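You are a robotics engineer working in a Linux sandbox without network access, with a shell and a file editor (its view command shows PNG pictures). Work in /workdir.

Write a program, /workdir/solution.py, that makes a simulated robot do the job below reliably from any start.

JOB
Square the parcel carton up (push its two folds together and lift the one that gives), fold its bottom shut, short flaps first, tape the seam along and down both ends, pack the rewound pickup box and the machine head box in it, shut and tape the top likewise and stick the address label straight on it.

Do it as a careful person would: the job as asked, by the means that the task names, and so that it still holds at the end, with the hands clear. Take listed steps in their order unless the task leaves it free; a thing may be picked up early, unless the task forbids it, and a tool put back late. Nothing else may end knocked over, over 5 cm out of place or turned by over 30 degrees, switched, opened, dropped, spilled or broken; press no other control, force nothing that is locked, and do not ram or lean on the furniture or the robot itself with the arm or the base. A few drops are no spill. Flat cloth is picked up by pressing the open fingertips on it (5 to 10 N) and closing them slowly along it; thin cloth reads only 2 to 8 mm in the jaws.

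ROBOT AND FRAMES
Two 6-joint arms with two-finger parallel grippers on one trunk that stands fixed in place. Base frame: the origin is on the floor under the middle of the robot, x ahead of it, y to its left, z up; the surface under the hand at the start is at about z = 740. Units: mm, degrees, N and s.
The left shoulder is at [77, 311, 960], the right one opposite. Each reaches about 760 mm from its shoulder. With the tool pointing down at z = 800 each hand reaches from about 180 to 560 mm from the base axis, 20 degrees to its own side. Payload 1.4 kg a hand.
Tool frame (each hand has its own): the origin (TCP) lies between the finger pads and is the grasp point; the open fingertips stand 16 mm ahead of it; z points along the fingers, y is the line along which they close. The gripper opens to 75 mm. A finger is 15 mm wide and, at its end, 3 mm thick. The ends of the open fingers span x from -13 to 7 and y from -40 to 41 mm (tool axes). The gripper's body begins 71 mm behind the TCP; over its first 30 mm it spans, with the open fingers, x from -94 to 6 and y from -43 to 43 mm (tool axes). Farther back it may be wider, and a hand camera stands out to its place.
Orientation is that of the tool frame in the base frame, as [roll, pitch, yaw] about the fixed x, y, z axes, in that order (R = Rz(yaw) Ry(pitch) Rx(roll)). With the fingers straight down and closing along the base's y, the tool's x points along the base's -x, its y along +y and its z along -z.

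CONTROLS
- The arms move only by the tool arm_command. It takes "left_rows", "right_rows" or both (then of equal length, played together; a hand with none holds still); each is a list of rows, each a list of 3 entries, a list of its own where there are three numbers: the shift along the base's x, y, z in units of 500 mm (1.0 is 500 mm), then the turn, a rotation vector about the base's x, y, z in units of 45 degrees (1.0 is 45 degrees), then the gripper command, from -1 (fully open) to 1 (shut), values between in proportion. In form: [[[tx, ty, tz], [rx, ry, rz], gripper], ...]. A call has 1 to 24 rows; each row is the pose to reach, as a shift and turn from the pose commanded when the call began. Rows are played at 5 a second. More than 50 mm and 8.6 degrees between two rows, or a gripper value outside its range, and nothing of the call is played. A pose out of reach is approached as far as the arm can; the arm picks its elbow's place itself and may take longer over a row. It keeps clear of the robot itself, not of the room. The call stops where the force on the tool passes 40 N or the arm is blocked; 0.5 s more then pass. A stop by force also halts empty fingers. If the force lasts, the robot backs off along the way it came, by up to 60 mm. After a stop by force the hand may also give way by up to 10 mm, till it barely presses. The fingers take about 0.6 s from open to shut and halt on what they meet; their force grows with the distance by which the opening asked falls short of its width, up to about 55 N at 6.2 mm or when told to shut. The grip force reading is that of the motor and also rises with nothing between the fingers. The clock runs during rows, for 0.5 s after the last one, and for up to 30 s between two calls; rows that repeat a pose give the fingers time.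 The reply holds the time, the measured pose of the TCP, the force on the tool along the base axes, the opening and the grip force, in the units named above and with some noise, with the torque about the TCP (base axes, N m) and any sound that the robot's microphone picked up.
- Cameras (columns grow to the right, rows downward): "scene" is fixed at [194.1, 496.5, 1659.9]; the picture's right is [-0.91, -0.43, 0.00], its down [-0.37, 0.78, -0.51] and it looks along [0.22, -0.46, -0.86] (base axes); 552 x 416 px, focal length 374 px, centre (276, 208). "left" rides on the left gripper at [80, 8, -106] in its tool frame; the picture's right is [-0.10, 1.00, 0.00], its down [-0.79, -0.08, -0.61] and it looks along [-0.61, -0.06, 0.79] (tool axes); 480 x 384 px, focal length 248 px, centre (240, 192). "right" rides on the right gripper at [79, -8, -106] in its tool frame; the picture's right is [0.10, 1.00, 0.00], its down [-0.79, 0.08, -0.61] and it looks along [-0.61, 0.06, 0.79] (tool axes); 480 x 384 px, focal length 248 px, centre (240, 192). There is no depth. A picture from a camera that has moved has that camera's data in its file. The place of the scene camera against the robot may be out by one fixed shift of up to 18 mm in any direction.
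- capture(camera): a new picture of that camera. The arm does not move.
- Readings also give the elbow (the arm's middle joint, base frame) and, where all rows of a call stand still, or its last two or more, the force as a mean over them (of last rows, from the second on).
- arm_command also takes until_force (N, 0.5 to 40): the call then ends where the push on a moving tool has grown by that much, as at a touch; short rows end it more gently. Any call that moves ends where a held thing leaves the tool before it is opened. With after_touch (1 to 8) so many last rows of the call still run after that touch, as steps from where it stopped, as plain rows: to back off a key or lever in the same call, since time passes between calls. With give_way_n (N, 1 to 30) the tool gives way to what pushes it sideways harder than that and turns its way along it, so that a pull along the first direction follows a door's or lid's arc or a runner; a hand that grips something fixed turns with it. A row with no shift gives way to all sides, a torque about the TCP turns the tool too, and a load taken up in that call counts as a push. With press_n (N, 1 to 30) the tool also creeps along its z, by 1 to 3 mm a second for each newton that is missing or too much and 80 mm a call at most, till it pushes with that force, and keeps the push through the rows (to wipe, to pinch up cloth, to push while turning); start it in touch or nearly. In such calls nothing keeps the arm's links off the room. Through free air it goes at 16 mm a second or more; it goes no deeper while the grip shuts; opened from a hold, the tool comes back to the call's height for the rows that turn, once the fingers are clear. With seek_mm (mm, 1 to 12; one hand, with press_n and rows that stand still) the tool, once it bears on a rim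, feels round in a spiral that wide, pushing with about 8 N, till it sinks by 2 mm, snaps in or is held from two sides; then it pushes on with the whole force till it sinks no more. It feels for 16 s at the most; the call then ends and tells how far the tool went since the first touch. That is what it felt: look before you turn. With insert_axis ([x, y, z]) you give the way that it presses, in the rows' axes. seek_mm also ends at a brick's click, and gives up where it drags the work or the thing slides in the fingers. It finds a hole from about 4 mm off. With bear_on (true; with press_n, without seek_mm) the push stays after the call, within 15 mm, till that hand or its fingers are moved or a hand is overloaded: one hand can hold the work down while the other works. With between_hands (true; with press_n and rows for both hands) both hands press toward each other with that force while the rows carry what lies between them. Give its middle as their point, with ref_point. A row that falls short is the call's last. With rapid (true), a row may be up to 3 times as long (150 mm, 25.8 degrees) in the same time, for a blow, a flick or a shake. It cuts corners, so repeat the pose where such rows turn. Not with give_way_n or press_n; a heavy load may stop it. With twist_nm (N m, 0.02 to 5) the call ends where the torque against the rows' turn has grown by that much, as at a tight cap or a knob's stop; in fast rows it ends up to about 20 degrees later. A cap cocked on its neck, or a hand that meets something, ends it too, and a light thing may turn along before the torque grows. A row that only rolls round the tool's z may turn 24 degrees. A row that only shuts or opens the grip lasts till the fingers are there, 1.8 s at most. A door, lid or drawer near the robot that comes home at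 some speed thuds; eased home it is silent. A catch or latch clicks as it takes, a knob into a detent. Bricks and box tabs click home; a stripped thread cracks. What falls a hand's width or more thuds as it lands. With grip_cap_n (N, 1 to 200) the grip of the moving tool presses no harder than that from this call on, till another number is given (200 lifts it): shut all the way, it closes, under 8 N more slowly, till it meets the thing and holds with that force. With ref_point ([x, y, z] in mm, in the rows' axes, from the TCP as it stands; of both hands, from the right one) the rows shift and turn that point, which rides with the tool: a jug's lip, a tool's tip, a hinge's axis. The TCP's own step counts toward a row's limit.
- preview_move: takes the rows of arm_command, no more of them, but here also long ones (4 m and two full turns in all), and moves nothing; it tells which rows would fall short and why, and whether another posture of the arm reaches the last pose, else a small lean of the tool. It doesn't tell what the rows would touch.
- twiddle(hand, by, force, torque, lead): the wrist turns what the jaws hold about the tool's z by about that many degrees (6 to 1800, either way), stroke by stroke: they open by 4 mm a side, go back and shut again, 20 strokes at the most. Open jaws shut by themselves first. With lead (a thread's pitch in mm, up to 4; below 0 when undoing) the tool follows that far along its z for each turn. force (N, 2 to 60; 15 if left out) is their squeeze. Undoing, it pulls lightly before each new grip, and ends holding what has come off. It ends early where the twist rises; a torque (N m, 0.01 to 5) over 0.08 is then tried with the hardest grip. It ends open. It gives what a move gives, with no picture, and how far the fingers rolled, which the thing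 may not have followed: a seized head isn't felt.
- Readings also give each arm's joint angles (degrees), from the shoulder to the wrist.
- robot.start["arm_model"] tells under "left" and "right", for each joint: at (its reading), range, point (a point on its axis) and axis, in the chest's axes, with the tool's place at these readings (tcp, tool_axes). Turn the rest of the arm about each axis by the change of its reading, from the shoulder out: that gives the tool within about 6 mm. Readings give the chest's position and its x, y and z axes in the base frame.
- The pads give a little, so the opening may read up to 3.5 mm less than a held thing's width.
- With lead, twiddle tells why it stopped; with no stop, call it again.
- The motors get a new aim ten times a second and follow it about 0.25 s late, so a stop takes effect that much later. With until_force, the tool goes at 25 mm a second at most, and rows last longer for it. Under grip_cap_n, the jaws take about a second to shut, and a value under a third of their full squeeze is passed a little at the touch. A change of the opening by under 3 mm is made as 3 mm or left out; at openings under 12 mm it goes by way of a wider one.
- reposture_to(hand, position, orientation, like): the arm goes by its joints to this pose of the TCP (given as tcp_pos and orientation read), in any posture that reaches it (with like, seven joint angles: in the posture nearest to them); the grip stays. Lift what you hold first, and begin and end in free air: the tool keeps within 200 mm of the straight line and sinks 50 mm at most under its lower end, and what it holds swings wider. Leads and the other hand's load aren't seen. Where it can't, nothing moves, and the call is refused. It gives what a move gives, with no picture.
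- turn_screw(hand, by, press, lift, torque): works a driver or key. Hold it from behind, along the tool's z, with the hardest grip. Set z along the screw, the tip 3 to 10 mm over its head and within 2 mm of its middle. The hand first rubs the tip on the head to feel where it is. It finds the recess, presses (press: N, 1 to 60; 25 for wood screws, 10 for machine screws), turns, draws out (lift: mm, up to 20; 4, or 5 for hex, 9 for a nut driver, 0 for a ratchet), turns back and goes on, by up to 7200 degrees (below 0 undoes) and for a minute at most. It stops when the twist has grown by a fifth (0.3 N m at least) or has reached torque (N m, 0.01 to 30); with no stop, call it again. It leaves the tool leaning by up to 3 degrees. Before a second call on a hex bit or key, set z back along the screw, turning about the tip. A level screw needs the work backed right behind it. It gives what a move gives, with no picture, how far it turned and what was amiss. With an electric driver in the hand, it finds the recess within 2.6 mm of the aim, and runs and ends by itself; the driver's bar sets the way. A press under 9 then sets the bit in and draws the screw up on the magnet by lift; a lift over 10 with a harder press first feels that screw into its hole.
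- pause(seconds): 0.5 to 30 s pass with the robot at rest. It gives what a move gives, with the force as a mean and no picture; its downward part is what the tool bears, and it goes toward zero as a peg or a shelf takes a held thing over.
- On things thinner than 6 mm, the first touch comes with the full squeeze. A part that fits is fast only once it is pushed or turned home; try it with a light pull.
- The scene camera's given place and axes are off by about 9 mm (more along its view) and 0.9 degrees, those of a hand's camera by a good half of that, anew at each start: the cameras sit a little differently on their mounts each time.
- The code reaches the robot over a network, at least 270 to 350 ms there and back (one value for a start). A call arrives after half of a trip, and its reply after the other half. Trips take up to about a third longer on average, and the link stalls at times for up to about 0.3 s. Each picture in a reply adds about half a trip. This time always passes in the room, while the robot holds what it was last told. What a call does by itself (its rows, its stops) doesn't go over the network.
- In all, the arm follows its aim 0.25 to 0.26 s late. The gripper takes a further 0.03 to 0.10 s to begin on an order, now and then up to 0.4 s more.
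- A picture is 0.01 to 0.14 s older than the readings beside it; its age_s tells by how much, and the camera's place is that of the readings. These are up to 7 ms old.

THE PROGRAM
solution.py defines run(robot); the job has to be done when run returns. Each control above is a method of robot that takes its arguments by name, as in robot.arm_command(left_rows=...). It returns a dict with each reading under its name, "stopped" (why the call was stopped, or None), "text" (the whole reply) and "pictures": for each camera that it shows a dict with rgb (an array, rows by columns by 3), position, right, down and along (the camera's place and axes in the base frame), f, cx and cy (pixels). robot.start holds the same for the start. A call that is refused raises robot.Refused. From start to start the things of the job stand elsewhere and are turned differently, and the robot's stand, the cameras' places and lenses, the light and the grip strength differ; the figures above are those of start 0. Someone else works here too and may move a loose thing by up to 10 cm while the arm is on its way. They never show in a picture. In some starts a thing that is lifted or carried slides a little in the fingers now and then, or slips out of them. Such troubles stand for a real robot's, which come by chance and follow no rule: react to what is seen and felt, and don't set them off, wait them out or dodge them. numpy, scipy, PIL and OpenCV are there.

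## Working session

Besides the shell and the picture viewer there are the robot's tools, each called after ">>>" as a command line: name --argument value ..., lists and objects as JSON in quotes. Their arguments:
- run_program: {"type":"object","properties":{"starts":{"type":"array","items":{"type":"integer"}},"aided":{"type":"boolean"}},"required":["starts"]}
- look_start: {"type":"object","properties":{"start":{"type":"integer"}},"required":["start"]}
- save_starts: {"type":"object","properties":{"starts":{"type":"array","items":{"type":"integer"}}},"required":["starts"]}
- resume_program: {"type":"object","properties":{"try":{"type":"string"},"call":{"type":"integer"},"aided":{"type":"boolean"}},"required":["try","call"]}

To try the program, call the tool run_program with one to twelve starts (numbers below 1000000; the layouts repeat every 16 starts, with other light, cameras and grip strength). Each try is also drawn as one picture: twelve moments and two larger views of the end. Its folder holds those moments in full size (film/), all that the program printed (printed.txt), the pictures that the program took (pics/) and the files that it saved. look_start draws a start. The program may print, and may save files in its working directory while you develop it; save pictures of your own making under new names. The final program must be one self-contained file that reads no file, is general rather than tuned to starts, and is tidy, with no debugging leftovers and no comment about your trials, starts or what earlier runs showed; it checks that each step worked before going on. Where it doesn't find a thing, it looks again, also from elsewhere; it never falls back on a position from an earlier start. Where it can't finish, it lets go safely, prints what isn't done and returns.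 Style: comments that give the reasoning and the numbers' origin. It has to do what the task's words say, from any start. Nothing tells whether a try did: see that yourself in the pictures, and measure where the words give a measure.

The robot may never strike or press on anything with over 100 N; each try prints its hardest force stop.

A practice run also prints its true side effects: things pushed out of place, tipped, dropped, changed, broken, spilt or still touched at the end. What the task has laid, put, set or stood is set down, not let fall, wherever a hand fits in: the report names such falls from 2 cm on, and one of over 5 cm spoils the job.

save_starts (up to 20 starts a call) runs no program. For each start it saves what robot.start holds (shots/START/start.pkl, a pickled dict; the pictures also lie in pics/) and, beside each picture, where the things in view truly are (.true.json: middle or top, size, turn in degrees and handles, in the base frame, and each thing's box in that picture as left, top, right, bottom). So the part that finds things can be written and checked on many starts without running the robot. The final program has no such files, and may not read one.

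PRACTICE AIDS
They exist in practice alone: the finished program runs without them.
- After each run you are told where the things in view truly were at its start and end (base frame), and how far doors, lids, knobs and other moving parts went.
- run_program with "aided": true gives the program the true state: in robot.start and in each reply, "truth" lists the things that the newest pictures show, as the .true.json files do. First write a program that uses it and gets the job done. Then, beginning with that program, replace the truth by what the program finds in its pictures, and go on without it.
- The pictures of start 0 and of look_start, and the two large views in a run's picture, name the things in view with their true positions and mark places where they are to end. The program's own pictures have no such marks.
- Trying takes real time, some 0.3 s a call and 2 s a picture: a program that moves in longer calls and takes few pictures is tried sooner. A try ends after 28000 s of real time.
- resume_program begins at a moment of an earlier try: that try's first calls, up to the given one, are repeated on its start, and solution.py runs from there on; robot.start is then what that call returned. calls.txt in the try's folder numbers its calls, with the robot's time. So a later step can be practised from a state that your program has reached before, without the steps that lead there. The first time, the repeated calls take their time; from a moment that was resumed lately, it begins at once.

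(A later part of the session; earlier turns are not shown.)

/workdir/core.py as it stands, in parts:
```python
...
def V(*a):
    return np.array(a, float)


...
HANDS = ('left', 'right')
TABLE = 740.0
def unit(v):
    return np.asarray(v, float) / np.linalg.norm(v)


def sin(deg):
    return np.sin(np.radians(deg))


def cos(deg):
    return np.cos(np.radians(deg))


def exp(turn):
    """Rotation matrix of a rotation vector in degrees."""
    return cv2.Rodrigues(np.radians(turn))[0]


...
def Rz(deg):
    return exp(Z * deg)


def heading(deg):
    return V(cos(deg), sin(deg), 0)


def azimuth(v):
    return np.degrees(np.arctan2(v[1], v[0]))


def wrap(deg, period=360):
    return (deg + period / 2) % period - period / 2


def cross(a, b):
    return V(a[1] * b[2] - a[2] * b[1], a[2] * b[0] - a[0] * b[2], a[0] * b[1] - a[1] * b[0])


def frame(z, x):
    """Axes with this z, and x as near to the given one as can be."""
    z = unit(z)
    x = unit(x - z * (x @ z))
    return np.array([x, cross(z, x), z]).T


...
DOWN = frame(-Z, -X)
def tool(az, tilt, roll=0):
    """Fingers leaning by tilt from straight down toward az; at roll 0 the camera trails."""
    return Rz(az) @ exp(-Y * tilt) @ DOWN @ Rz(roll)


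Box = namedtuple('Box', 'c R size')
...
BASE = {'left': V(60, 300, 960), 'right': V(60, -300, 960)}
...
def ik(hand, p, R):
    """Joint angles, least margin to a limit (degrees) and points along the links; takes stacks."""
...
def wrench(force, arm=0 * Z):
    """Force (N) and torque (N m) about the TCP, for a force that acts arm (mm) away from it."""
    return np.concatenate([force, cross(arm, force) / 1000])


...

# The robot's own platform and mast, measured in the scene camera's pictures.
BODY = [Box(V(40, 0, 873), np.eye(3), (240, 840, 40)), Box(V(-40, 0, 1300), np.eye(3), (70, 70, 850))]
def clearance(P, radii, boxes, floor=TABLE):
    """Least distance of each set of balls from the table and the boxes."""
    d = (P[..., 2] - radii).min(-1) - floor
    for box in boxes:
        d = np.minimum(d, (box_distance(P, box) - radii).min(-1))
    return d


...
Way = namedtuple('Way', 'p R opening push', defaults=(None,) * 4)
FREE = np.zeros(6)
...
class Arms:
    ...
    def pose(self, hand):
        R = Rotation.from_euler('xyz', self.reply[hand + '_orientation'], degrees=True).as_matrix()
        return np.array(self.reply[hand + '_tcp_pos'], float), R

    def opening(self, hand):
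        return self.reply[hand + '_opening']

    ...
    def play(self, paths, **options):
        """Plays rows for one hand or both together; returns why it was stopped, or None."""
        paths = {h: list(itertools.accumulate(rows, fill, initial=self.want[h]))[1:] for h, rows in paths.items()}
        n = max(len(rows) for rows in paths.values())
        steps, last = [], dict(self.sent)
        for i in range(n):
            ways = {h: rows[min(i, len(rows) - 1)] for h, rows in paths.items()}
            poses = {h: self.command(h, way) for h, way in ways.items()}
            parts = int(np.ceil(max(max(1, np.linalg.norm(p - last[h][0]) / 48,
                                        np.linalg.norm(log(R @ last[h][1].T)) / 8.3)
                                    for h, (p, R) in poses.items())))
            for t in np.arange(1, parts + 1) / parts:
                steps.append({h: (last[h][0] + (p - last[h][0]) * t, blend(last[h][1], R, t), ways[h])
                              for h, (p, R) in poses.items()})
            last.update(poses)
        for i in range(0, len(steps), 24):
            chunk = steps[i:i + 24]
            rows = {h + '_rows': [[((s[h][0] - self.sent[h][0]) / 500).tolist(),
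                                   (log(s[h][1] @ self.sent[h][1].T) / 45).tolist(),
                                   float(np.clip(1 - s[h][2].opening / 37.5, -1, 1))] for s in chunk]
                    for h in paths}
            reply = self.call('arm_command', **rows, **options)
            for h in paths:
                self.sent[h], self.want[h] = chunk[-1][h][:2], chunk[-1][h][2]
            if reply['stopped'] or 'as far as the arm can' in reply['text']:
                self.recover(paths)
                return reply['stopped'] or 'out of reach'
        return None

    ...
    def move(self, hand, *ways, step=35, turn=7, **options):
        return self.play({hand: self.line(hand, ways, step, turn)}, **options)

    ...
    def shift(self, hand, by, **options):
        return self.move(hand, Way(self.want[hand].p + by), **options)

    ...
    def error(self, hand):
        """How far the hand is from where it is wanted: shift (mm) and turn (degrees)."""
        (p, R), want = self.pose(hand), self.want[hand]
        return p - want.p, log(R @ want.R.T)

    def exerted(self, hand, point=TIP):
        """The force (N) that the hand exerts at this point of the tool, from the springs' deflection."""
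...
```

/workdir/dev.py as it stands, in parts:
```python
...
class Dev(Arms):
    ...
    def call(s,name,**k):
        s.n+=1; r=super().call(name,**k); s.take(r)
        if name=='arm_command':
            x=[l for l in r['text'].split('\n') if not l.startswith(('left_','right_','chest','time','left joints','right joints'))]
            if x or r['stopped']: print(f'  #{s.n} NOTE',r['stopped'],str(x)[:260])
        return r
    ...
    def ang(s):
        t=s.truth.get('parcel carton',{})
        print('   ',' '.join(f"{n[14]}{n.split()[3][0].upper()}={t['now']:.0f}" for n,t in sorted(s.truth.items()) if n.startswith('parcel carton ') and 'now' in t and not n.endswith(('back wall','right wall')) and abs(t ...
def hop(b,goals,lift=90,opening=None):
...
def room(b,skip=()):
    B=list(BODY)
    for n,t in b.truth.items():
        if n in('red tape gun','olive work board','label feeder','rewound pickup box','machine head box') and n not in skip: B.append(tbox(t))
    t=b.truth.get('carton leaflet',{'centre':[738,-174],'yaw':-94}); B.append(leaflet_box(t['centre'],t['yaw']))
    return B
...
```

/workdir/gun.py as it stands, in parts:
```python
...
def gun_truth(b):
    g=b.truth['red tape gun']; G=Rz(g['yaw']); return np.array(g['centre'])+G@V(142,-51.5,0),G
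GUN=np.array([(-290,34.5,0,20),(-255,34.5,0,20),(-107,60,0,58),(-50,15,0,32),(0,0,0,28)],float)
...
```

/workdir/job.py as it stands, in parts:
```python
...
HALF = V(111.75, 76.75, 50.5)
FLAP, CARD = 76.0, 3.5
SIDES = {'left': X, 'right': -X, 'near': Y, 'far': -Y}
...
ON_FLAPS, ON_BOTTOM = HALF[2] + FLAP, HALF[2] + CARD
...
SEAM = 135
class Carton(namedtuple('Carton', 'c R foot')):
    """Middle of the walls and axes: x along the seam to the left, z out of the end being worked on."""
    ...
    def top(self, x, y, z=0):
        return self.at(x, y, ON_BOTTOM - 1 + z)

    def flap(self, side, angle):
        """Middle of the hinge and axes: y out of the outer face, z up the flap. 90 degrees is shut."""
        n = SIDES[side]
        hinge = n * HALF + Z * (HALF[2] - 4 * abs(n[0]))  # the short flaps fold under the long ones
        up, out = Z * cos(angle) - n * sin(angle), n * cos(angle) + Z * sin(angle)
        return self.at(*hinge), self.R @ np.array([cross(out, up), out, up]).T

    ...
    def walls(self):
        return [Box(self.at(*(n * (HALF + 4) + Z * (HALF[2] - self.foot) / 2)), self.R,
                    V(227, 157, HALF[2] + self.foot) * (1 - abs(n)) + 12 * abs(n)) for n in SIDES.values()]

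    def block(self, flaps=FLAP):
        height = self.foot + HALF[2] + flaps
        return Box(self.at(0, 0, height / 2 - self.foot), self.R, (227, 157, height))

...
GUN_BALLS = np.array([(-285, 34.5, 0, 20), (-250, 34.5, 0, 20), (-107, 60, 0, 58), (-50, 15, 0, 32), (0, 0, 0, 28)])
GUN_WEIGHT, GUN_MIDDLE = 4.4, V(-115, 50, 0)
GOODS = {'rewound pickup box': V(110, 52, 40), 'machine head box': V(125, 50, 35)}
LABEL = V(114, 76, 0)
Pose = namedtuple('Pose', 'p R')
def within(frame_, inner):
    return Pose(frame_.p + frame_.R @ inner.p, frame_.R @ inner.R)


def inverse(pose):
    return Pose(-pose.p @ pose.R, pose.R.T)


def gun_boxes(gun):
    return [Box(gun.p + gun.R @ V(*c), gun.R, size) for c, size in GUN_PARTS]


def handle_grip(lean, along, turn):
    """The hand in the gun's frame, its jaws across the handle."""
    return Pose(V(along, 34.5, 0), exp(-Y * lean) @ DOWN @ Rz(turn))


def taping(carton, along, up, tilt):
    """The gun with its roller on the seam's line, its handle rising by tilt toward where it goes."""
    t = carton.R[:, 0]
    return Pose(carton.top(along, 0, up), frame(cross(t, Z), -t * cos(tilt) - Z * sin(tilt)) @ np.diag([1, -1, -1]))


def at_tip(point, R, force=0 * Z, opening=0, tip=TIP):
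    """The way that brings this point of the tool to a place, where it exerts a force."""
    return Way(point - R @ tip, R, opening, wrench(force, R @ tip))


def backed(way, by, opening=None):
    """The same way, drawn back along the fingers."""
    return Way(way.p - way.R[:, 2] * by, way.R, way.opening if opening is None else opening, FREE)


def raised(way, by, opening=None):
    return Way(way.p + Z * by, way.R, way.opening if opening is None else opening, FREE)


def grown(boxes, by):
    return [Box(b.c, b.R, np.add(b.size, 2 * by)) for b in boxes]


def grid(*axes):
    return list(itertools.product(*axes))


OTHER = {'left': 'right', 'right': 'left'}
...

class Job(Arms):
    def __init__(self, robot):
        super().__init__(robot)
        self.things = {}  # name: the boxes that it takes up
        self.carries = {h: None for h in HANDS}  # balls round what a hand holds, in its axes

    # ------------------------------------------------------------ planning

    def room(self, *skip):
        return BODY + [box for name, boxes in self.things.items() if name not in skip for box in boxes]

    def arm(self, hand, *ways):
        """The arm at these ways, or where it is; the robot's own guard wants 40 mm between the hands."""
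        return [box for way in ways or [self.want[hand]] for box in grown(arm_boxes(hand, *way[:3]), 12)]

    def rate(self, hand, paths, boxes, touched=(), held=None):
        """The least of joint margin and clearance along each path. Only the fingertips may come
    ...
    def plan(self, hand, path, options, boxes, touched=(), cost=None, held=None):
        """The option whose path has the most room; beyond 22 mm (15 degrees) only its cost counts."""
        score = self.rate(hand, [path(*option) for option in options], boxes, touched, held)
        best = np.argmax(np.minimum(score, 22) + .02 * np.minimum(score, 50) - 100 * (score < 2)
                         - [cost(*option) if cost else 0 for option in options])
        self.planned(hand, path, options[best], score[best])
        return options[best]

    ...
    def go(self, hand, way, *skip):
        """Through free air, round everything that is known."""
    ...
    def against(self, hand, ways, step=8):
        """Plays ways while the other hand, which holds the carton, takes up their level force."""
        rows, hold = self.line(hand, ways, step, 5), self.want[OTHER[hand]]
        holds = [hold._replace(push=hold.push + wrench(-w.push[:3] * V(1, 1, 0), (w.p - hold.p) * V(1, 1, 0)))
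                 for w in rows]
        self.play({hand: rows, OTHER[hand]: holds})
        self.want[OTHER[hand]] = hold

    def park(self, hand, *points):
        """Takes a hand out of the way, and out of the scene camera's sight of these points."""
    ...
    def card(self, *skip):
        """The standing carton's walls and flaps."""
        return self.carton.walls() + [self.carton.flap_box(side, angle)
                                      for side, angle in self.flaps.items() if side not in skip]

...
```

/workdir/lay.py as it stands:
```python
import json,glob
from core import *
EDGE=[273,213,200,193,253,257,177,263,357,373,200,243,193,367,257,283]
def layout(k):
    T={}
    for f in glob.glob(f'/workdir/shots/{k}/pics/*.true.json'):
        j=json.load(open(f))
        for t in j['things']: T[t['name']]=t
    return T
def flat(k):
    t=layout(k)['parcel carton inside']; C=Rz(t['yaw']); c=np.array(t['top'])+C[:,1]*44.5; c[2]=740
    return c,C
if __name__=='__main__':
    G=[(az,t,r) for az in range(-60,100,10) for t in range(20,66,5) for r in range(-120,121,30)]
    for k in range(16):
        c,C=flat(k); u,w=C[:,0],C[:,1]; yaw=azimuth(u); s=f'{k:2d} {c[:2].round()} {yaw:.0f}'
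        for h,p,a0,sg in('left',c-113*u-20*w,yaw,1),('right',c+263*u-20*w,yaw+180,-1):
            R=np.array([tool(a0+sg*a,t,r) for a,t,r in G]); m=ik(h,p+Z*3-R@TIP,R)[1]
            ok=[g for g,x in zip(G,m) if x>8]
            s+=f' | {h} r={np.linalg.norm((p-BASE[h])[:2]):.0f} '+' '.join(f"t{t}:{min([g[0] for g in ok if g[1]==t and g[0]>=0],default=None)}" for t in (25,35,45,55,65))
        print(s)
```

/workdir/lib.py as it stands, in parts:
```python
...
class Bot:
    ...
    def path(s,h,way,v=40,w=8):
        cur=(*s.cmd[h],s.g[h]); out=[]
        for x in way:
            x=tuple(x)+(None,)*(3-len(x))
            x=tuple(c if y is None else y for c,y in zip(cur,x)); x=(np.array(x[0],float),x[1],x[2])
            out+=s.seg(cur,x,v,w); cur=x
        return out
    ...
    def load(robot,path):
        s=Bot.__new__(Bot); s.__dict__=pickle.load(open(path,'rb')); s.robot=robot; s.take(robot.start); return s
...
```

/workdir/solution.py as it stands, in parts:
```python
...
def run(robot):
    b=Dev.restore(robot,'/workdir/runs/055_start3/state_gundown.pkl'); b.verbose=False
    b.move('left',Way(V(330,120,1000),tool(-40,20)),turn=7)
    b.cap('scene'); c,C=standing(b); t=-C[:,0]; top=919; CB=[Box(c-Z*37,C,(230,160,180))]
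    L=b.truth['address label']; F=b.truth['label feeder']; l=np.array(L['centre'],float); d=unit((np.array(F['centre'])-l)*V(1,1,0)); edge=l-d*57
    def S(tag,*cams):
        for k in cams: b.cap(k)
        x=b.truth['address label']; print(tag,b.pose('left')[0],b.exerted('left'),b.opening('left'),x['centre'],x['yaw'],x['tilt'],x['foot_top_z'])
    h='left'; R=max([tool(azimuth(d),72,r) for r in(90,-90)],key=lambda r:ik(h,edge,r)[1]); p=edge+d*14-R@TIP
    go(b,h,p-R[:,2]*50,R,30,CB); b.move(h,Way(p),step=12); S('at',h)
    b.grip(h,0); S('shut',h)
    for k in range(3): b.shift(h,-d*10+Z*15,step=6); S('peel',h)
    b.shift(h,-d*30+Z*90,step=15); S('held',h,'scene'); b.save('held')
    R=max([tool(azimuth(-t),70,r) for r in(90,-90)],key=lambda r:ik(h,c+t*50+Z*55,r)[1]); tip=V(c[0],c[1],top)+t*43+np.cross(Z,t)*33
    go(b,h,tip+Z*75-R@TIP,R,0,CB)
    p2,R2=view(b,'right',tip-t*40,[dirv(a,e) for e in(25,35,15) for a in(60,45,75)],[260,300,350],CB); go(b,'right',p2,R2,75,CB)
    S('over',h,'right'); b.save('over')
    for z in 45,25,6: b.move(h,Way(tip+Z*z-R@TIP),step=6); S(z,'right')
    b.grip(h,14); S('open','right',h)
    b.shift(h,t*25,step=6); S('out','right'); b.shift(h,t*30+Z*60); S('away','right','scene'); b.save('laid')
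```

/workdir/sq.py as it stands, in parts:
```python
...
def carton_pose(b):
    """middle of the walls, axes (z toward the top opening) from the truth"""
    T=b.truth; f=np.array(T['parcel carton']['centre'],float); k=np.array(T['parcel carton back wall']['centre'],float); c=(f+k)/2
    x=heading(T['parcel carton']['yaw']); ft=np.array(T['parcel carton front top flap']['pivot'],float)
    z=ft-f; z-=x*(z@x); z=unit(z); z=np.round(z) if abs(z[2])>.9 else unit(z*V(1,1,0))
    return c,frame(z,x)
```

```bash
cd /workdir; cp job.py old/job0.py; python3 - <<'E'
s=open('job.py').read()
s=s.replace("frame(cross(t, Z), -t * cos(tilt) - Z * sin(tilt)) @ np.diag([1, -1, -1]))","frame(cross(Z, t), -t * cos(tilt) - Z * sin(tilt)))")
s+='''
    # ------------------------------------------------------------ the tape gun

    def gun_way(self, gun, force=0 * Z):
        hand = within(gun, self.hold)
        return Way(*hand, 0, wrench(force, gun.p - hand.p))

    def held_gun(self):
        return within(Pose(*self.pose('right')), inverse(self.hold))

    def take_gun(self, grip):
        self.go('right', backed(Way(*within(self.gun, grip), 60), 60))
        self.confirm('gun')
        self.move('right', backed(Way(*within(self.gun, grip), 60), -3), step=15)
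        self.grip('right', 0)
        hold = within(inverse(self.gun), Pose(*self.pose('right')))
        self.hold = Pose(V(hold.p[0], grip.p[1], hold.p[2]), grip.R)
        self.load['right'] = GUN_WEIGHT, (GUN_MIDDLE - self.hold.p) @ self.hold.R
        self.carries['right'] = (GUN_BALLS[:, :3] - self.hold.p) @ self.hold.R, GUN_BALLS[:, 3]
        del self.things['gun']
        self.shift('right', Z * 35, step=10)
        self.note('gun taken')

    def put_gun(self, gun):
        way = self.gun_way(gun)
        self.go('right', raised(way, 35))
        self.move('right', raised(way, 8), raised(way, -2), step=7)
        self.load['right'], self.carries['right'] = (0.0, 0 * Z), None
        self.move('right', way, way)
        self.grip('right', 60)
        self.move('right', backed(way, 65, 60), step=20)
        self.gun = gun
        self.things['gun'] = gun_boxes(gun)
        self.note('gun put')

    def turn_gun(self):
        """The wrist can hold the gun to the seam only with the camera toward its nose, and can't
        take it like that as it lies. So the gun is first turned to lie across the arm."""
        home = self.gun_home = self.gun
        handle = within(home, CARRYING).p

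        def laid(dx, dy, yaw):
            return Pose(handle + V(dx, dy, 0) - Rz(yaw) @ CARRYING.p, Rz(yaw))

        def turning(*option):
            return [Way(*within(laid(*option), grip), 60) for grip in (CARRYING, TAPING)]

        def cost(dx, dy, yaw):
            gun = laid(dx, dy, yaw)
            balls = gun.p + GUN_BALLS[:, :3] @ gun.R.T
            gap = clearance(balls, GUN_BALLS[:, 3], self.room('gun', 'carton'), 0)
            spare = clearance(balls, GUN_BALLS[:, 3], [Box(self.spot, Rz(SEAM), (227, 157, 400))], 0)
            return (np.hypot(dx, dy) / 40 + max(35 - gap, 0) + max(90 - spare, 0) / 3
                    + max(self.edge + 15 - balls[0, 0], 0))

        options = grid(range(-60, 61, 20), range(-120, 41, 20), range(0, 91, 10))
        self.gun_rest = laid(*self.plan('right', turning, options, self.room('gun', 'carton'), cost=cost))
        self.take_gun(CARRYING)
        self.put_gun(self.gun_rest)

    def tape(self):
        """Up the right end, along the seam and down the left end, while the left hand holds the carton."""
        self.take_gun(TAPING)
        carton, t = self.carton, self.carton.R[:, 0]
        side, end = cross(Z, t), HALF[0] + CARD / 2 + ROLLER
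        aim = V(0, 0, 0)

        def at(along, up, tilt, force=0 * Z):
            gun = taping(carton, along, up, tilt)
            return self.gun_way(Pose(gun.p + aim, gun.R), force)

        def place():
            return (self.held_gun().p - aim - carton.top(0, 0)) @ carton.R

        def roll(*ways, step=8):
            self.against('right', ways, step)
            self.note('roll', place())

        self.go('right', at(-end - 30, -58, 80))
        roll(at(-end - 25, -58, 80))
        roll(at(-end, -58, 80), at(-end, -58, 80, t * 6))
        aim += t * (place()[0] + end)
        roll(at(-end, -35, 80, t * 6 + Z), at(-end, -14, 80, t * 6 + Z))
        roll(at(-end, -6, 79, t * 4 + Z), at(-end, 4, 78, t * 2.5 + Z))
        roll(at(-end + 5, ROLLER + 2, 76, t * 1.5), at(-end + 14, ROLLER, 74, t - Z * 2))
        roll(at(-end + 14, ROLLER, 74, -Z * 5))
        aim += Z * (place()[2] - ROLLER)
        roll(at(-75, ROLLER, 72, t - Z * 5), at(-40, ROLLER, 70, t - Z * 5))

        # The tape now holds the flaps, and the left hand makes way: it holds the carton down beside the seam.
        ahead = [at(along, up, tilt) for along, up, tilt in [(-40, ROLLER, 70), (20, ROLLER, 60), (70, ROLLER, 52),
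                                                            (end, ROLLER, 44), (end, -58, 42), (end + 30, -58, 70)]]
        guns = [box for way in ahead for box in gun_boxes(within(Pose(*way[:2]), inverse(self.hold)))]

        def pressing(along, off, az, tilt, roll):
            return [at_tip(carton.top(along, -off, up), tool(az, tilt, roll), -Z * 18 * (not up)) for up in (30, 0)]

        options = grid((20, 50, 80), (55, 62), range(-120, -29, 15), (30, 40, 50), range(-120, 121, 30))
        option = self.plan('left', pressing, options, self.room('carton') + guns + self.arm('right', *ahead),
                           [carton.block(CARD)], lambda along, off, az, tilt, roll: abs(along - 50) / 15)
        above, press = pressing(*option)
        self.move('left', Way(push=FREE))
        self.move('left', raised(self.want['left'], 30), step=15)
        self.go('left', above)
        self.move('left', press._replace(push=FREE), press, step=10)
        self.note('held down')

        for along, tilt in (0, 64), (40, 57), (75, 51), (102, 46):
            roll(at(along, ROLLER, tilt, t - Z * 5))
        roll(at(end - 12, ROLLER, 45, t - Z * 3), at(end + 4, ROLLER - 2, 44, t - Z), at(end + 6, -6, 43))
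        roll(at(end, -8, 42, -t * 2), at(end, -8, 42, -t * 6))
        aim += t * (place()[0] - end)
        roll(at(end, -35, 42, -t * 6 - Z), at(end, -58, 42, -t * 6 - Z))
        for tilt in 52, 60, 68:
            roll(at(end, -58, tilt, -t * 6))
        roll(at(end, -58, 68), at(end + 30, -50, 68))
        self.move('left', Way(push=FREE))
        self.move('left', above, step=15)
        self.note('taped')

    # ------------------------------------------------------------ packing

    def take_box(self, hand, name, grip):
        self.go(hand, backed(Way(*within(self.goods[name], grip), 75), 55))
        self.confirm(name)
        self.move(hand, Way(*within(self.goods[name], grip)), step=12)
        self.grip(hand, GOODS[name][1] - 8)
        self.hold = grip
        corners = np.array(grid((-.5, .5), (-.5, .5), (-1, 0))) * GOODS[name]
        self.carries[hand] = (corners - grip.p) @ grip.R, np.zeros(8)
        self.load[hand] = BOX_WEIGHT, (corners.mean(0) - grip.p) @ grip.R
        del self.things[name]
        self.shift(hand, Z * 50, step=15)
        self.note('box taken')

    def put_box(self, hand, name, box, height, opening):
        way = Way(*within(box, self.hold), self.want[hand].opening, FREE)
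        self.go(hand, raised(way, height))
        self.move(hand, raised(way, 25), step=18)
        self.move(hand, raised(way, -4), step=6)
        self.load[hand], self.carries[hand] = (0.0, 0 * Z), None
        self.move(hand, raised(way, -4), raised(way, -4))
        self.note('box down')
        self.grip(hand, opening)
        self.move(hand, raised(way, 30, opening), step=10)
        self.move(hand, raised(way, height, opening), step=20)
        self.goods[name] = box
        self.things[name] = [box_of(name, box)]
        self.note('box put')

    def pack(self, name, side):
        """The two boxes go in side by side. The hand leans toward the middle, to keep off the walls."""
        carton, size = self.carton, GOODS[name]
        height = ON_BOTTOM + HALF[2] + FLAP + 12

        def grip(lean, turn, along):
            return Pose(V(along, 0, -5), exp(-Y * lean) @ DOWN @ Rz(turn))

        def inside(along, turn):
            R = carton.R @ exp(X * side * 9) @ Rz(turn)
            return Pose(carton.at(along, side * 31, size[2] + CARD + 4 - HALF[2]), R)

        def taking(*option):
            way = Way(*within(self.goods[name], grip(*option[:3])), 75)
            return [backed(way, 55), way, raised(way, 50)]

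        def packing(*option):
            way = Way(*within(inside(*option[3:]), grip(*option[:3])), 62)
            return taking(*option) + [raised(way, height * k) for k in (1, .66, .33, 0)]

        def cost(lean, turn, along, *rest):
            return abs(lean) / 8 + abs(along) / 8

        grips = grid(range(-40, 41, 8), (0, 180), (-25, 0, 25))
        options = [g + place for g in grips for place in grid(range(-36, 37, 12), (0, 180))]
        self.things['carton'] = self.card()
        boxes = self.room(name, *[other for other in GOODS if other in self.packed])
        hand = max(HANDS, key=lambda h: min(self.rate(h, [packing(*o) for o in options], boxes).max(), 12)
                   + (h == 'right'))
        if self.rate(hand, [packing(*o) for o in options], boxes).max() < 4:
            self.bring_near(name, grips, grip, taking, cost)
            hand = 'right'
        self.park(OTHER[hand], carton.c)
        option = self.plan(hand, packing, options, boxes, cost=cost)
        self.take_box(hand, name, grip(*option[:3]))
        self.put_box(hand, name, inside(*option[3:]), height, size[1] + 10)
        self.packed.append(name)

    def bring_near(self, name, grips, grip, taking, cost):
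        """The left hand sets a box down on the table where the right one can take it."""
        size = GOODS[name]
        places = []
        for x, y, yaw in grid(np.arange(self.edge + 60, 560, 30), range(-200, 161, 30), range(0, 360, 30)):
            box = Pose(V(x, y, TABLE + size[2]), Rz(yaw))
            corners = box.p + (np.array(grid((-.5, 0, .5), (-.7, .7), (-.5,))) * size) @ box.R.T
            if clearance(corners, 0, self.room(name), 0) > 20 and corners[:, 0].min() > self.edge + 10:
                places.append(box)
        paths = [[Way(*within(box, grip(0, turn, 0)), 75)] for box in places for turn in (0, 180)]
        scores = self.rate('right', paths, self.room(name)).reshape(-1, 2).max(1)
        places = [box for box, score in zip(places, scores) if score > 15]
        scores = self.rate('left', [taking(*g) for g in grips], self.room(name))
        grips = [grips[i] for i in np.argsort([cost(*g) - min(s, 20) for g, s in zip(grips, scores)])[:8]]

        def bringing(*option):
            way = Way(*within(places[option[3]], grip(*option[:3])), 75)
            return taking(*option) + [raised(way, 50), way]

        option = self.plan('left', bringing, [g + (i,) for g in grips for i in range(len(places))],
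                           self.room(name), cost=cost)
        self.park('right', self.carton.c)
        self.take_box('left', name, grip(*option[:3]))
        self.put_box('left', name, places[option[3]], 50, 75)

    # ------------------------------------------------------------ the label

    def stick_label(self):
        """Peels the label off by the end that overhangs the feeder's lip, and lays it on a long flap."""
        carton = self.carton

        def grip(skew, tilt, roll, back=0):
            """In the label's frame, x toward the feeder. The lip lies 20 mm from the free end."""
            tip = V(-43 - 6.5 * abs(sin(skew)), -np.clip(skew / 60, -1, 1) * 20, 0) - heading(skew) * back
            return Pose(*at_tip(tip, tool(skew, tilt, roll))[:2])

        def target(flap, turn):
            return Pose(carton.top(0, flap * 31), carton.R @ Rz(turn))

        def labelling(*option):
            take = Way(*within(self.label, grip(*option[:3])), 30)
            lay = Way(*within(target(*option[3:]), grip(*option[:3])), 30)
            return [Way(*within(self.label, grip(*option[:3], 45)), 30), take, raised(take, 70),
                    raised(lay, 70), raised(lay, 18)]

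        options = [o for o in grid(range(-105, 106, 15), (45, 58, 70), (90, -90), (1, -1), (0, 180))
                   if abs(o[0]) < 20 or o[0] * o[2] > 0]
        near = self.things['feeder'] + self.things['carton']
        boxes = self.room('feeder', 'carton')
        hand = max(HANDS, key=lambda h: min(self.rate(h, [labelling(*o) for o in options], boxes, near).max(), 15)
                   + (h == 'left'))
        option = self.plan(hand, labelling, options, boxes, near,
                           lambda skew, tilt, *rest: abs(skew) / 10 + (70 - tilt) / 6)
        self.park(OTHER[hand], carton.c)
        self.go(hand, labelling(*option)[0])
        self.confirm('label')
        self.move(hand, *labelling(*option)[:2], step=10)
        self.note('at label')
        self.grip(hand, 0)
        away = -self.label.R[:, 0]
        self.shift(hand, away * 30 + Z * 45, step=6)
        self.shift(hand, away * 30 + Z * 50, step=15)
        self.note('peeled')
        hold = grip(*option[:3])
        corners = np.array(grid((-57, 57), (-38, 38), (0,))) - np.outer([0, 0, 1, 1], Z * 65)
        self.carries[hand] = (corners - hold.p) @ hold.R, np.zeros(4)
        goal = target(*option[3:])
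        lay, back = Way(*within(goal, hold), 0, FREE), -goal.R[:, 0]
        self.go(hand, raised(lay, 85)._replace(p=lay.p + Z * 85 - back * 15))
        self.note('over')
        self.move(hand, Way(lay.p + Z * 55 - back * 15), Way(lay.p + Z * 25 - back * 4), Way(lay.p + Z * 8), step=6)
        self.note('laid')
        self.carries[hand] = None
        self.grip(hand, 14)
        self.shift(hand, -lay.R[:, 2] * V(1, 1, 0) * 30, step=6)
        self.shift(hand, Z * 60, step=20)
        self.note('released')

        def dabbing(az, tilt, roll):
            return [at_tip(goal.p + goal.R @ V(x, y, up), tool(az, tilt, roll), -Z * 6 * (not up))
                    for x, y in [(40, 0), (0, 0), (-42, 0), (-42, 24), (-42, -24)] for up in (12, 0, 12)]

        option = self.plan(hand, dabbing, grid(range(-180, 180, 30), (15, 30, 45), (-90, 0, 90)), boxes, near,
                           lambda az, tilt, roll: tilt / 10)
        self.go(hand, raised(dabbing(*option)[0], 20))
        self.move(hand, *dabbing(*option), step=12)
        self.shift(hand, Z * 50)
        self.note('labelled')

    # ------------------------------------------------------------ the whole job

    def choose_spot(self):
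        """As near to the robot as the table allows, and as far to the left as the board does."""
        x = np.clip(self.edge + 112, 375, 480)
        corners = np.array(grid((-114, 0, 114), (-79, 0, 79), (10,))) @ Rz(SEAM).T
        for y in range(-110, -301, -10):
            self.spot = V(x, y, TABLE)
            if clearance(self.spot + corners, 0, self.things['board'], 0) > 55:
                break

    def steps(self):
        def return_gun():
            self.take_gun(CARRYING)
            self.put_gun(self.gun_home)

        def put_gun():
            self.put_gun(self.gun_rest)

        def open_top():
            self.flaps = dict.fromkeys(SIDES, 0)

        pickup, heads = GOODS
        return [('survey', self.survey), ('spot', self.choose_spot), ('square', self.square_up),
                ('find1', self.find_carton), ('stand1', self.stand_up), ('turn gun', self.turn_gun),
                ('find2', self.find_carton), ('shut1', self.shut), ('tape1', self.tape), ('gun1', put_gun),
                ('find3', self.find_carton), ('roll', self.roll_over), ('find4', self.find_carton),
                ('stand2', self.stand_up), ('find5', self.find_carton), ('open', open_top),
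                ('pack1', lambda: self.pack(heads, -1)), ('pack2', lambda: self.pack(pickup, 1)),
                ('find6', self.find_carton), ('shut2', self.shut), ('tape2', self.tape), ('gun2', put_gun),
                ('gun3', return_gun), ('find7', self.find_carton), ('label', self.stick_label)]
'''
s=s.replace('''def taping(carton''','''CARRYING, TAPING = handle_grip(10, -212, 0), handle_grip(22, -195, 180)


def box_of(name, top):
    return Box(top.p - top.R[:, 2] * GOODS[name][2] / 2, top.R, GOODS[name])


def taping(carton''')
s=s.replace("GUN_WEIGHT, GUN_MIDDLE = 4.4, V(-115, 50, 0)","GUN_WEIGHT, GUN_MIDDLE, ROLLER = 4.4, V(-115, 50, 0), 11.0\nBOX_WEIGHT = 2.0")
s=s.replace("""        self.carries = {h: None for h in HANDS}  # balls round what a hand holds, in its axes
""","""        self.carries = {h: None for h in HANDS}  # balls round what a hand holds, in its axes
        self.goods, self.packed = {}, []
        self.eye = np.array(robot.start['pictures']['scene']['position']) if 'scene' in robot.start['pictures'] else None
""")
open('job.py','w').write(s)
E
cat > aided.py <<'E'
"""dev: the job with the truth in place of the eyes; logs, checkpoints, recorded pictures"""
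import os, pickle, glob, time, json, traceback, re
from job import *
import lay
np.set_printoptions(precision=0, suppress=True, linewidth=220)
def I(v): return '['+' '.join(f'{x:.0f}' for x in v)+']'
KNOWN='/workdir/known'
class Log:
    n=0; quiet=(); cams=('scene',); step=''
    def call(s,name,**k):
        s.n+=1; r=super().call(name,**k)
        for t in r.get('truth') or []: s.truth[t['name']]=t; s.seen[t['name']]=s.n
        if name=='arm_command':
            x=[l for l in r['text'].split('\n') if not l.startswith(('left_','right_','chest','time','left joints','right joints'))]
            if x or r['stopped']: s.say(f'  #{s.n} !',r['stopped'] or '',' '.join(x)[:200])
        return r
    def say(s,*a):
        with open('log.txt','a') as f: print(*a,file=f)
    def record(s,cam,tag):
        r=s.call('capture',camera=cam); pic=r['pictures'][cam]
        d=dict(pic=pic,cam=cam,tag=tag,step=s.step,n=s.n,pose={h:s.pose(h) for h in HANDS},opening={h:s.opening(h) for h in HANDS},truth=r.get('truth'),
               state={k:v for k,v in s.__dict__.items() if k in('carton','flaps','shear','gun','hold','goods','label','flat','spot','carries')})
        os.makedirs('rec',exist_ok=True); pickle.dump(d,open(f'rec/{s.n:04d}.pkl','wb')); return pic
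    def brief(s):
        T=s.truth; t=T.get('parcel carton',{})
        a=' '.join(f"{n[14]}{n.split()[3][0].upper()}={x['now']:.0f}" for n,x in sorted(T.items()) if n.startswith('parcel carton ') and 'now' in x and not n.endswith(('back wall','right wall')) and abs(x['now'])>2.5)
        i=T.get('parcel carton inside',{})
        return f"{a} in{I(i.get('top',[]))} y{i.get('yaw',0):.0f} t{t.get('tilt',0):.0f}"
    def note(s,tag,*more):
        for c in s.extra.get(tag.split()[0],s.cams): s.record(c,tag)
        s.say(f"#{s.n} t{s.reply['time']:.0f} {tag}",*[I(m) if isinstance(m,np.ndarray) else m for m in more],*[f"{h[0]}:e{I(s.error(h)[0])}F{I(s.exerted(h))}o{s.opening(h):.0f}" for h in HANDS],'|',s.brief())
    def planned(s,hand,path,option,score):
        s.say('   plan',hand,path.__name__,tuple(int(x) for x in option),round(score)); super().planned(hand,path,option,score)
    extra={}
    def save(s):
        d=dict(s.__dict__); d.pop('robot'); d['reply']={k:v for k,v in s.reply.items() if k!='pictures'}
        pickle.dump(d,open(f"ck_{s.step.replace(' ','_')}_{s.n}_t{s.reply['time']:.2f}.pkl",'wb'))
class Aided(Log,Job):
    def __init__(s,robot):
        s.truth={}; s.seen={}; s.k=int(os.getcwd().split('start')[-1])%16
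        if os.path.exists(f'{KNOWN}/{s.k}.json'): s.truth.update(json.load(open(f'{KNOWN}/{s.k}.json')))
        for t in robot.start.get('truth') or []: s.truth[t['name']]=t
        super().__init__(robot)
    def glance(s,hand,target,tag,dist=340):
        o,K=V(80,8*(1 if hand=='left' else -1),-106),frame(V(-.61,-.06*(1 if hand=='left' else -1),.79),V(-.1*(1 if hand=='left' else -1),1,0))@exp(X*14)
        az=azimuth(target-BASE[hand])
        def viewing(el,d,roll):
            v=heading(az)*cos(el)-Z*sin(el); R=frame(v,heading(az-90))@Rz(roll)@K.T
            return [Way(target-v*d-R@o,R,75)]
        op=s.plan(hand,viewing,grid((80,70,60,50,40),(dist,dist-40),range(-30,31,15)),s.room()+s.arm(OTHER[hand]),cost=lambda el,d,roll:(80-el)/5+(dist-d)/20+abs(roll)/15)
        s.go(hand,viewing(*op)[0]); s.record(hand,tag)
    def survey(s):
        pts=[V(x,y,760) for x in(300,450,600) for y in range(-550,400,100)]
        for h in HANDS: s.park(h,*pts)
        s.record('scene','survey'); s.edge=lay.EDGE[s.k]; s.read('carton'); m=s.flat.p+s.flat.R[:,0]*75
        g=s.truth.get('red tape gun')
        s.glance('right',np.array(g['centre'],float) if g else V(m[0],m[1]-350,769),'gun'); s.glance('right',m,'flat',380)
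        s.glance('left',(np.array(s.truth['rewound pickup box']['centre'])+s.truth['address label']['centre'])/2,'board')
        for n in('gun','label',*GOODS): s.read(n)
        T=s.truth; B=lambda t:[Box(np.array(t['centre'],float),Rz(t['yaw']),t['size'])]
        s.things['feeder']=[Box(s.label.p+s.label.R[:,0]*26-Z*38,s.label.R,(118,120,75))]
        s.things['board']=B(T['olive work board']) if 'olive work board' in T else [Box(V(*(s.things['feeder'][0].c*.42+sum(g.p for g in s.goods.values())*.29)[:2],746),s.label.R,(320,200,12))]
        t=T.get('carton leaflet',{'centre':[s.edge+525,s.flat.p[1]-90],'yaw':-90}); n=heading(t['yaw']+90)
        s.things['leaflet']=[Box(V(*t['centre'][:2],872)-n*28,frame(unit(n*96+Z*265),heading(t['yaw'])),(420,44,282))]
        s.things['cloth']=[Box(V(T['red tape gun']['centre'][0]+10,T['red tape gun']['centre'][1]-250,760),np.eye(3),(170,170,40))]
        os.makedirs(KNOWN,exist_ok=True)
        if not os.path.exists(f'{KNOWN}/{s.k}.json'): json.dump(T,open(f'{KNOWN}/{s.k}.json','w'))
    def read(s,name):
        T=s.truth
        if name=='carton':
            t=T['parcel carton inside']; top=np.array(t['top'],float)
            if not hasattr(s,'carton'):
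                R=Rz(t['yaw']); s.flat=Pose(V(*(top+R[:,1]*44.5)[:2],TABLE),R); s.things['carton']=[Box(s.flat.p+R@V(75,0,6),R,(376,253,12))]; return s.flat.p
            c=s.carton; az=azimuth(c.R[:,0]); R=Rz(wrap(t['yaw']-az,180))@c.R
            m=top+R[:,2]*44.5*(-1 if c.foot==ON_FLAPS else 1); m[2]=c.c[2]
            s.carton=Carton(m,R,c.foot); s.shear=T.get('parcel carton left wall',{'now':s.shear})['now']; return m
        if name=='gun':
            g=T['red tape gun']; G=Rz(g['yaw']); s.gun=Pose(V(*(np.array(g['centre'])+G@V(142,-51.5,0))[:2],769),G); s.things['gun']=gun_boxes(s.gun); return s.gun.p
        if name=='label':
            t=T['address label']; s.label=Pose(np.array(t['centre'],float),Rz(t['yaw']+90)); return s.label.p
        t=T[name]; old=s.goods.get(name); yaw=t['yaw'] if old is None else azimuth(old.R[:,0])+wrap(t['yaw']-azimuth(old.R[:,0]),180)
        s.goods[name]=Pose(V(*t['centre'][:2],t['foot_top_z'][1]),Rz(yaw)); s.things[name]=[box_of(name,s.goods[name])]; return s.goods[name].p
    def confirm(s,name):
        was=(s.carton.c if hasattr(s,'carton') else s.flat.p) if name=='carton' else s.gun.p if name=='gun' else s.label.p if name=='label' else s.goods[name].p
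        for c in 'scene','left','right': s.record(c,'confirm '+name)
        d=s.read(name)-was
        if np.linalg.norm(d)>4: s.say('   confirm',name,'moved',I(d))
        if np.linalg.norm(d)>25: raise Moved(name)
    def find_carton(s):
        for h in HANDS: s.park(h,s.carton.c,*[s.carton.at(x,y,50) for x in(-100,100) for y in(-70,70)])
        s.record('scene','find'); was=s.carton
        if s.seen.get('parcel carton inside')!=s.n: s.glance('right',s.carton.c,'find',380)
        s.read('carton'); s.things['carton']=grown([s.carton.block(CARD if s.step in('find3','find7') else FLAP)],10)
        s.say('   found',I(s.carton.c),'az',round(azimuth(s.carton.R[:,0])),'off',I(s.carton.c-was.c),'shear',s.shear,s.brief())
def main(robot,cls=Aided,until=None,**attrs):
    b=cls(robot) if robot.start['time']<.01 else cls.__new__(cls); first=None; t0=time.time()
    if robot.start['time']>=.01:
        k=os.getcwd().split('_')[-1]; f=sorted(glob.glob(f"/workdir/runs/*_{k}/ck_*_t{robot.start['time']:.2f}.pkl"),key=os.path.getmtime)[-1]
        b.__dict__.update(pickle.load(open(f,'rb'))); b.robot=robot; first=b.step; b.say('resumed',f)
    b.__dict__.update(attrs)
    try:
        for name,step in b.steps():
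            if first and name!=first: continue
            first=None; b.step=name; b.save(); b.say(f"== {name} call {b.n} t{b.reply['time']:.0f} real {time.time()-t0:.0f}")
            if name==until: break
            for _ in range(3):
                try: step(); break
                except Moved as e: b.say('   MOVED',e)
    except Exception:
        b.say(traceback.format_exc()[-700:]); print('failed in',b.step)
    return b
E
python3 - <<'E'
s=open('/workdir/job.py').read()
s=s.replace('''class Job(Arms):''','''class Moved(Trouble):
    """A thing isn't where it was."""


class Job(Arms):''')
open('/workdir/job.py','w').write(s)
E
cat > dry.py <<'E'
"""dry run: python3 dry.py layout...  (hands go where they are wanted; things are where they are expected)"""
import sys,os,pickle; sys.path.insert(0,'/workdir')
from aided import *
class Dry(Aided):
    def call(s,name,**k):
        s.n+=1; r=dict(s.reply); r.update(stopped=None,text='',time=r['time']+.9+.2*len(k.get('left_rows',k.get('right_rows',[])))); s.reply=r; return r
    def record(s,*a): pass
    def note(s,*a): pass
    def save(s): pass
    def confirm(s,n): pass
    def find_carton(s):
        for h in HANDS: s.park(h,s.carton.c,*[s.carton.at(x,y,50) for x in(-100,100) for y in(-70,70)])
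        s.things['carton']=grown([s.carton.block(CARD if s.step in('find3','find7') else FLAP)],10)
    def play(s,paths,**k):
        for h,rows in paths.items():
            rows=list(itertools.accumulate(rows,fill,initial=s.want[h]))[1:]
            q,m,_=ik(h,np.array([w.p for w in rows]),np.array([w.R for w in rows]))
            if m.min()<3: s.say('  UNREACHABLE',h,m.argmin(),len(m),I(q[m.argmin()]),m.min().round())
        super().play(paths,**k)
        for h in paths:
            s.reply[h+'_tcp_pos']=s.want[h].p; s.reply[h+'_orientation']=Rotation.from_matrix(s.want[h].R).as_euler('xyz',degrees=True); s.reply[h+'_opening']=s.want[h].opening
    def planned(s,hand,path,option,score):
        if path.__name__ not in('parking','viewing'): s.say('   plan',hand,path.__name__,tuple(int(x) for x in option),round(score))
    def survey(s):
        T=s.truth; T.update(lay.layout(s.k)); c,C=lay.flat(s.k)
        T.setdefault('red tape gun',dict(centre=[lay.EDGE[s.k]+220,c[1]-390,769],yaw=-5))
        global KNOWN
        import aided; aided.KNOWN='/tmp/dry/known'; super().survey(); aided.KNOWN='/workdir/known'
for k in map(int,sys.argv[1:]):
    d=f'/tmp/dry/start{k}'; os.makedirs(d,exist_ok=True); os.chdir(d); open('log.txt','w')
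    class Robot: start=pickle.load(open(f'/workdir/shots/{k}/start.pkl','rb')); Refused=RuntimeError
    main(Robot(),Dry)
E
time python3 dry.py 3; cat /tmp/dry/start3/log.txt
```

```text
failed in gun1
== survey call 0 t0 real 0
  UNREACHABLE right 45 46 [17 -31 180 -18 -44 -122] -5.0
  UNREACHABLE right 0 54 [18 -32 179 -15 -44 -121] -4.0
  UNREACHABLE left 19 20 [-15 -2 114 40 19 134] -16.0
== spot call 10 t49 real 1
== square call 10 t49 real 1
   plan left pushing (35, 0, -90) 14
  UNREACHABLE left 0 22 [-15 0 114 40 16 126] -8.0
   plan right pushing (35, -16, 90) 12
== find1 call 21 t84 real 1
== stand1 call 23 t92 real 1
   plan right stand (0, -15, -1, 0) -9
  UNREACHABLE right 34 35 [85 38 95 87 -61 39] 1.0
  UNREACHABLE right 21 22 [77 75 35 99 -65 26] -11.0
  UNREACHABLE right 0 12 [77 71 42 96 -65 26] -8.0
== turn gun call 44 t140 real 2
   plan right turning (0, -40, 40) 34
== find2 call 54 t165 real 3
== shut1 call 56 t171 real 3
   plan right holding (-50, 0, 1) 4
  UNREACHABLE right 14 15 [26 6 89 86 0 -109] 2.0
   plan left folding (0, 50, -90, 0) 11
   plan left corner (-75, 1) 32
  UNREACHABLE right 3 4 [26 6 86 88 0 -109] 0.0
   plan right folding (-60, 30, -30, 0) 22
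  UNREACHABLE right 0 18 [25 7 84 86 2 -108] 2.0
   plan right flattening (20, 0) 5
   plan right folding (0, 50, 0, 0) 39
   plan left folding (30, 40, 30, 0) 29
== tape1 call 95 t289 real 12
   plan left pressing (50, 62, -90, 50, -30) 31
== gun1 call 127 t363 real 15
Traceback (most recent call last):
  File "/workdir/aided.py", line 107, in main
    try: step(); break
         ~~~~^^
  File "/workdir/job.py", line 825, in put_gun
    self.put_gun(self.gun_rest)
    ~~~~~~~~~~~~^^^^^^^^^^^^^^^
  File "/workdir/job.py", line 556, in put_gun
    self.go('right', raised(way, 35))
    ~~~~~~~^^^^^^^^^^^^^^^^^^^^^^^^^^
  File "/workdir/job.py", line 186, in go
    raise Trouble(f'the {hand} hand finds no free way')
job.Trouble: the right hand finds no free way

real	0m27.932s
user	0m25.551s
sys	0m0.483s
```

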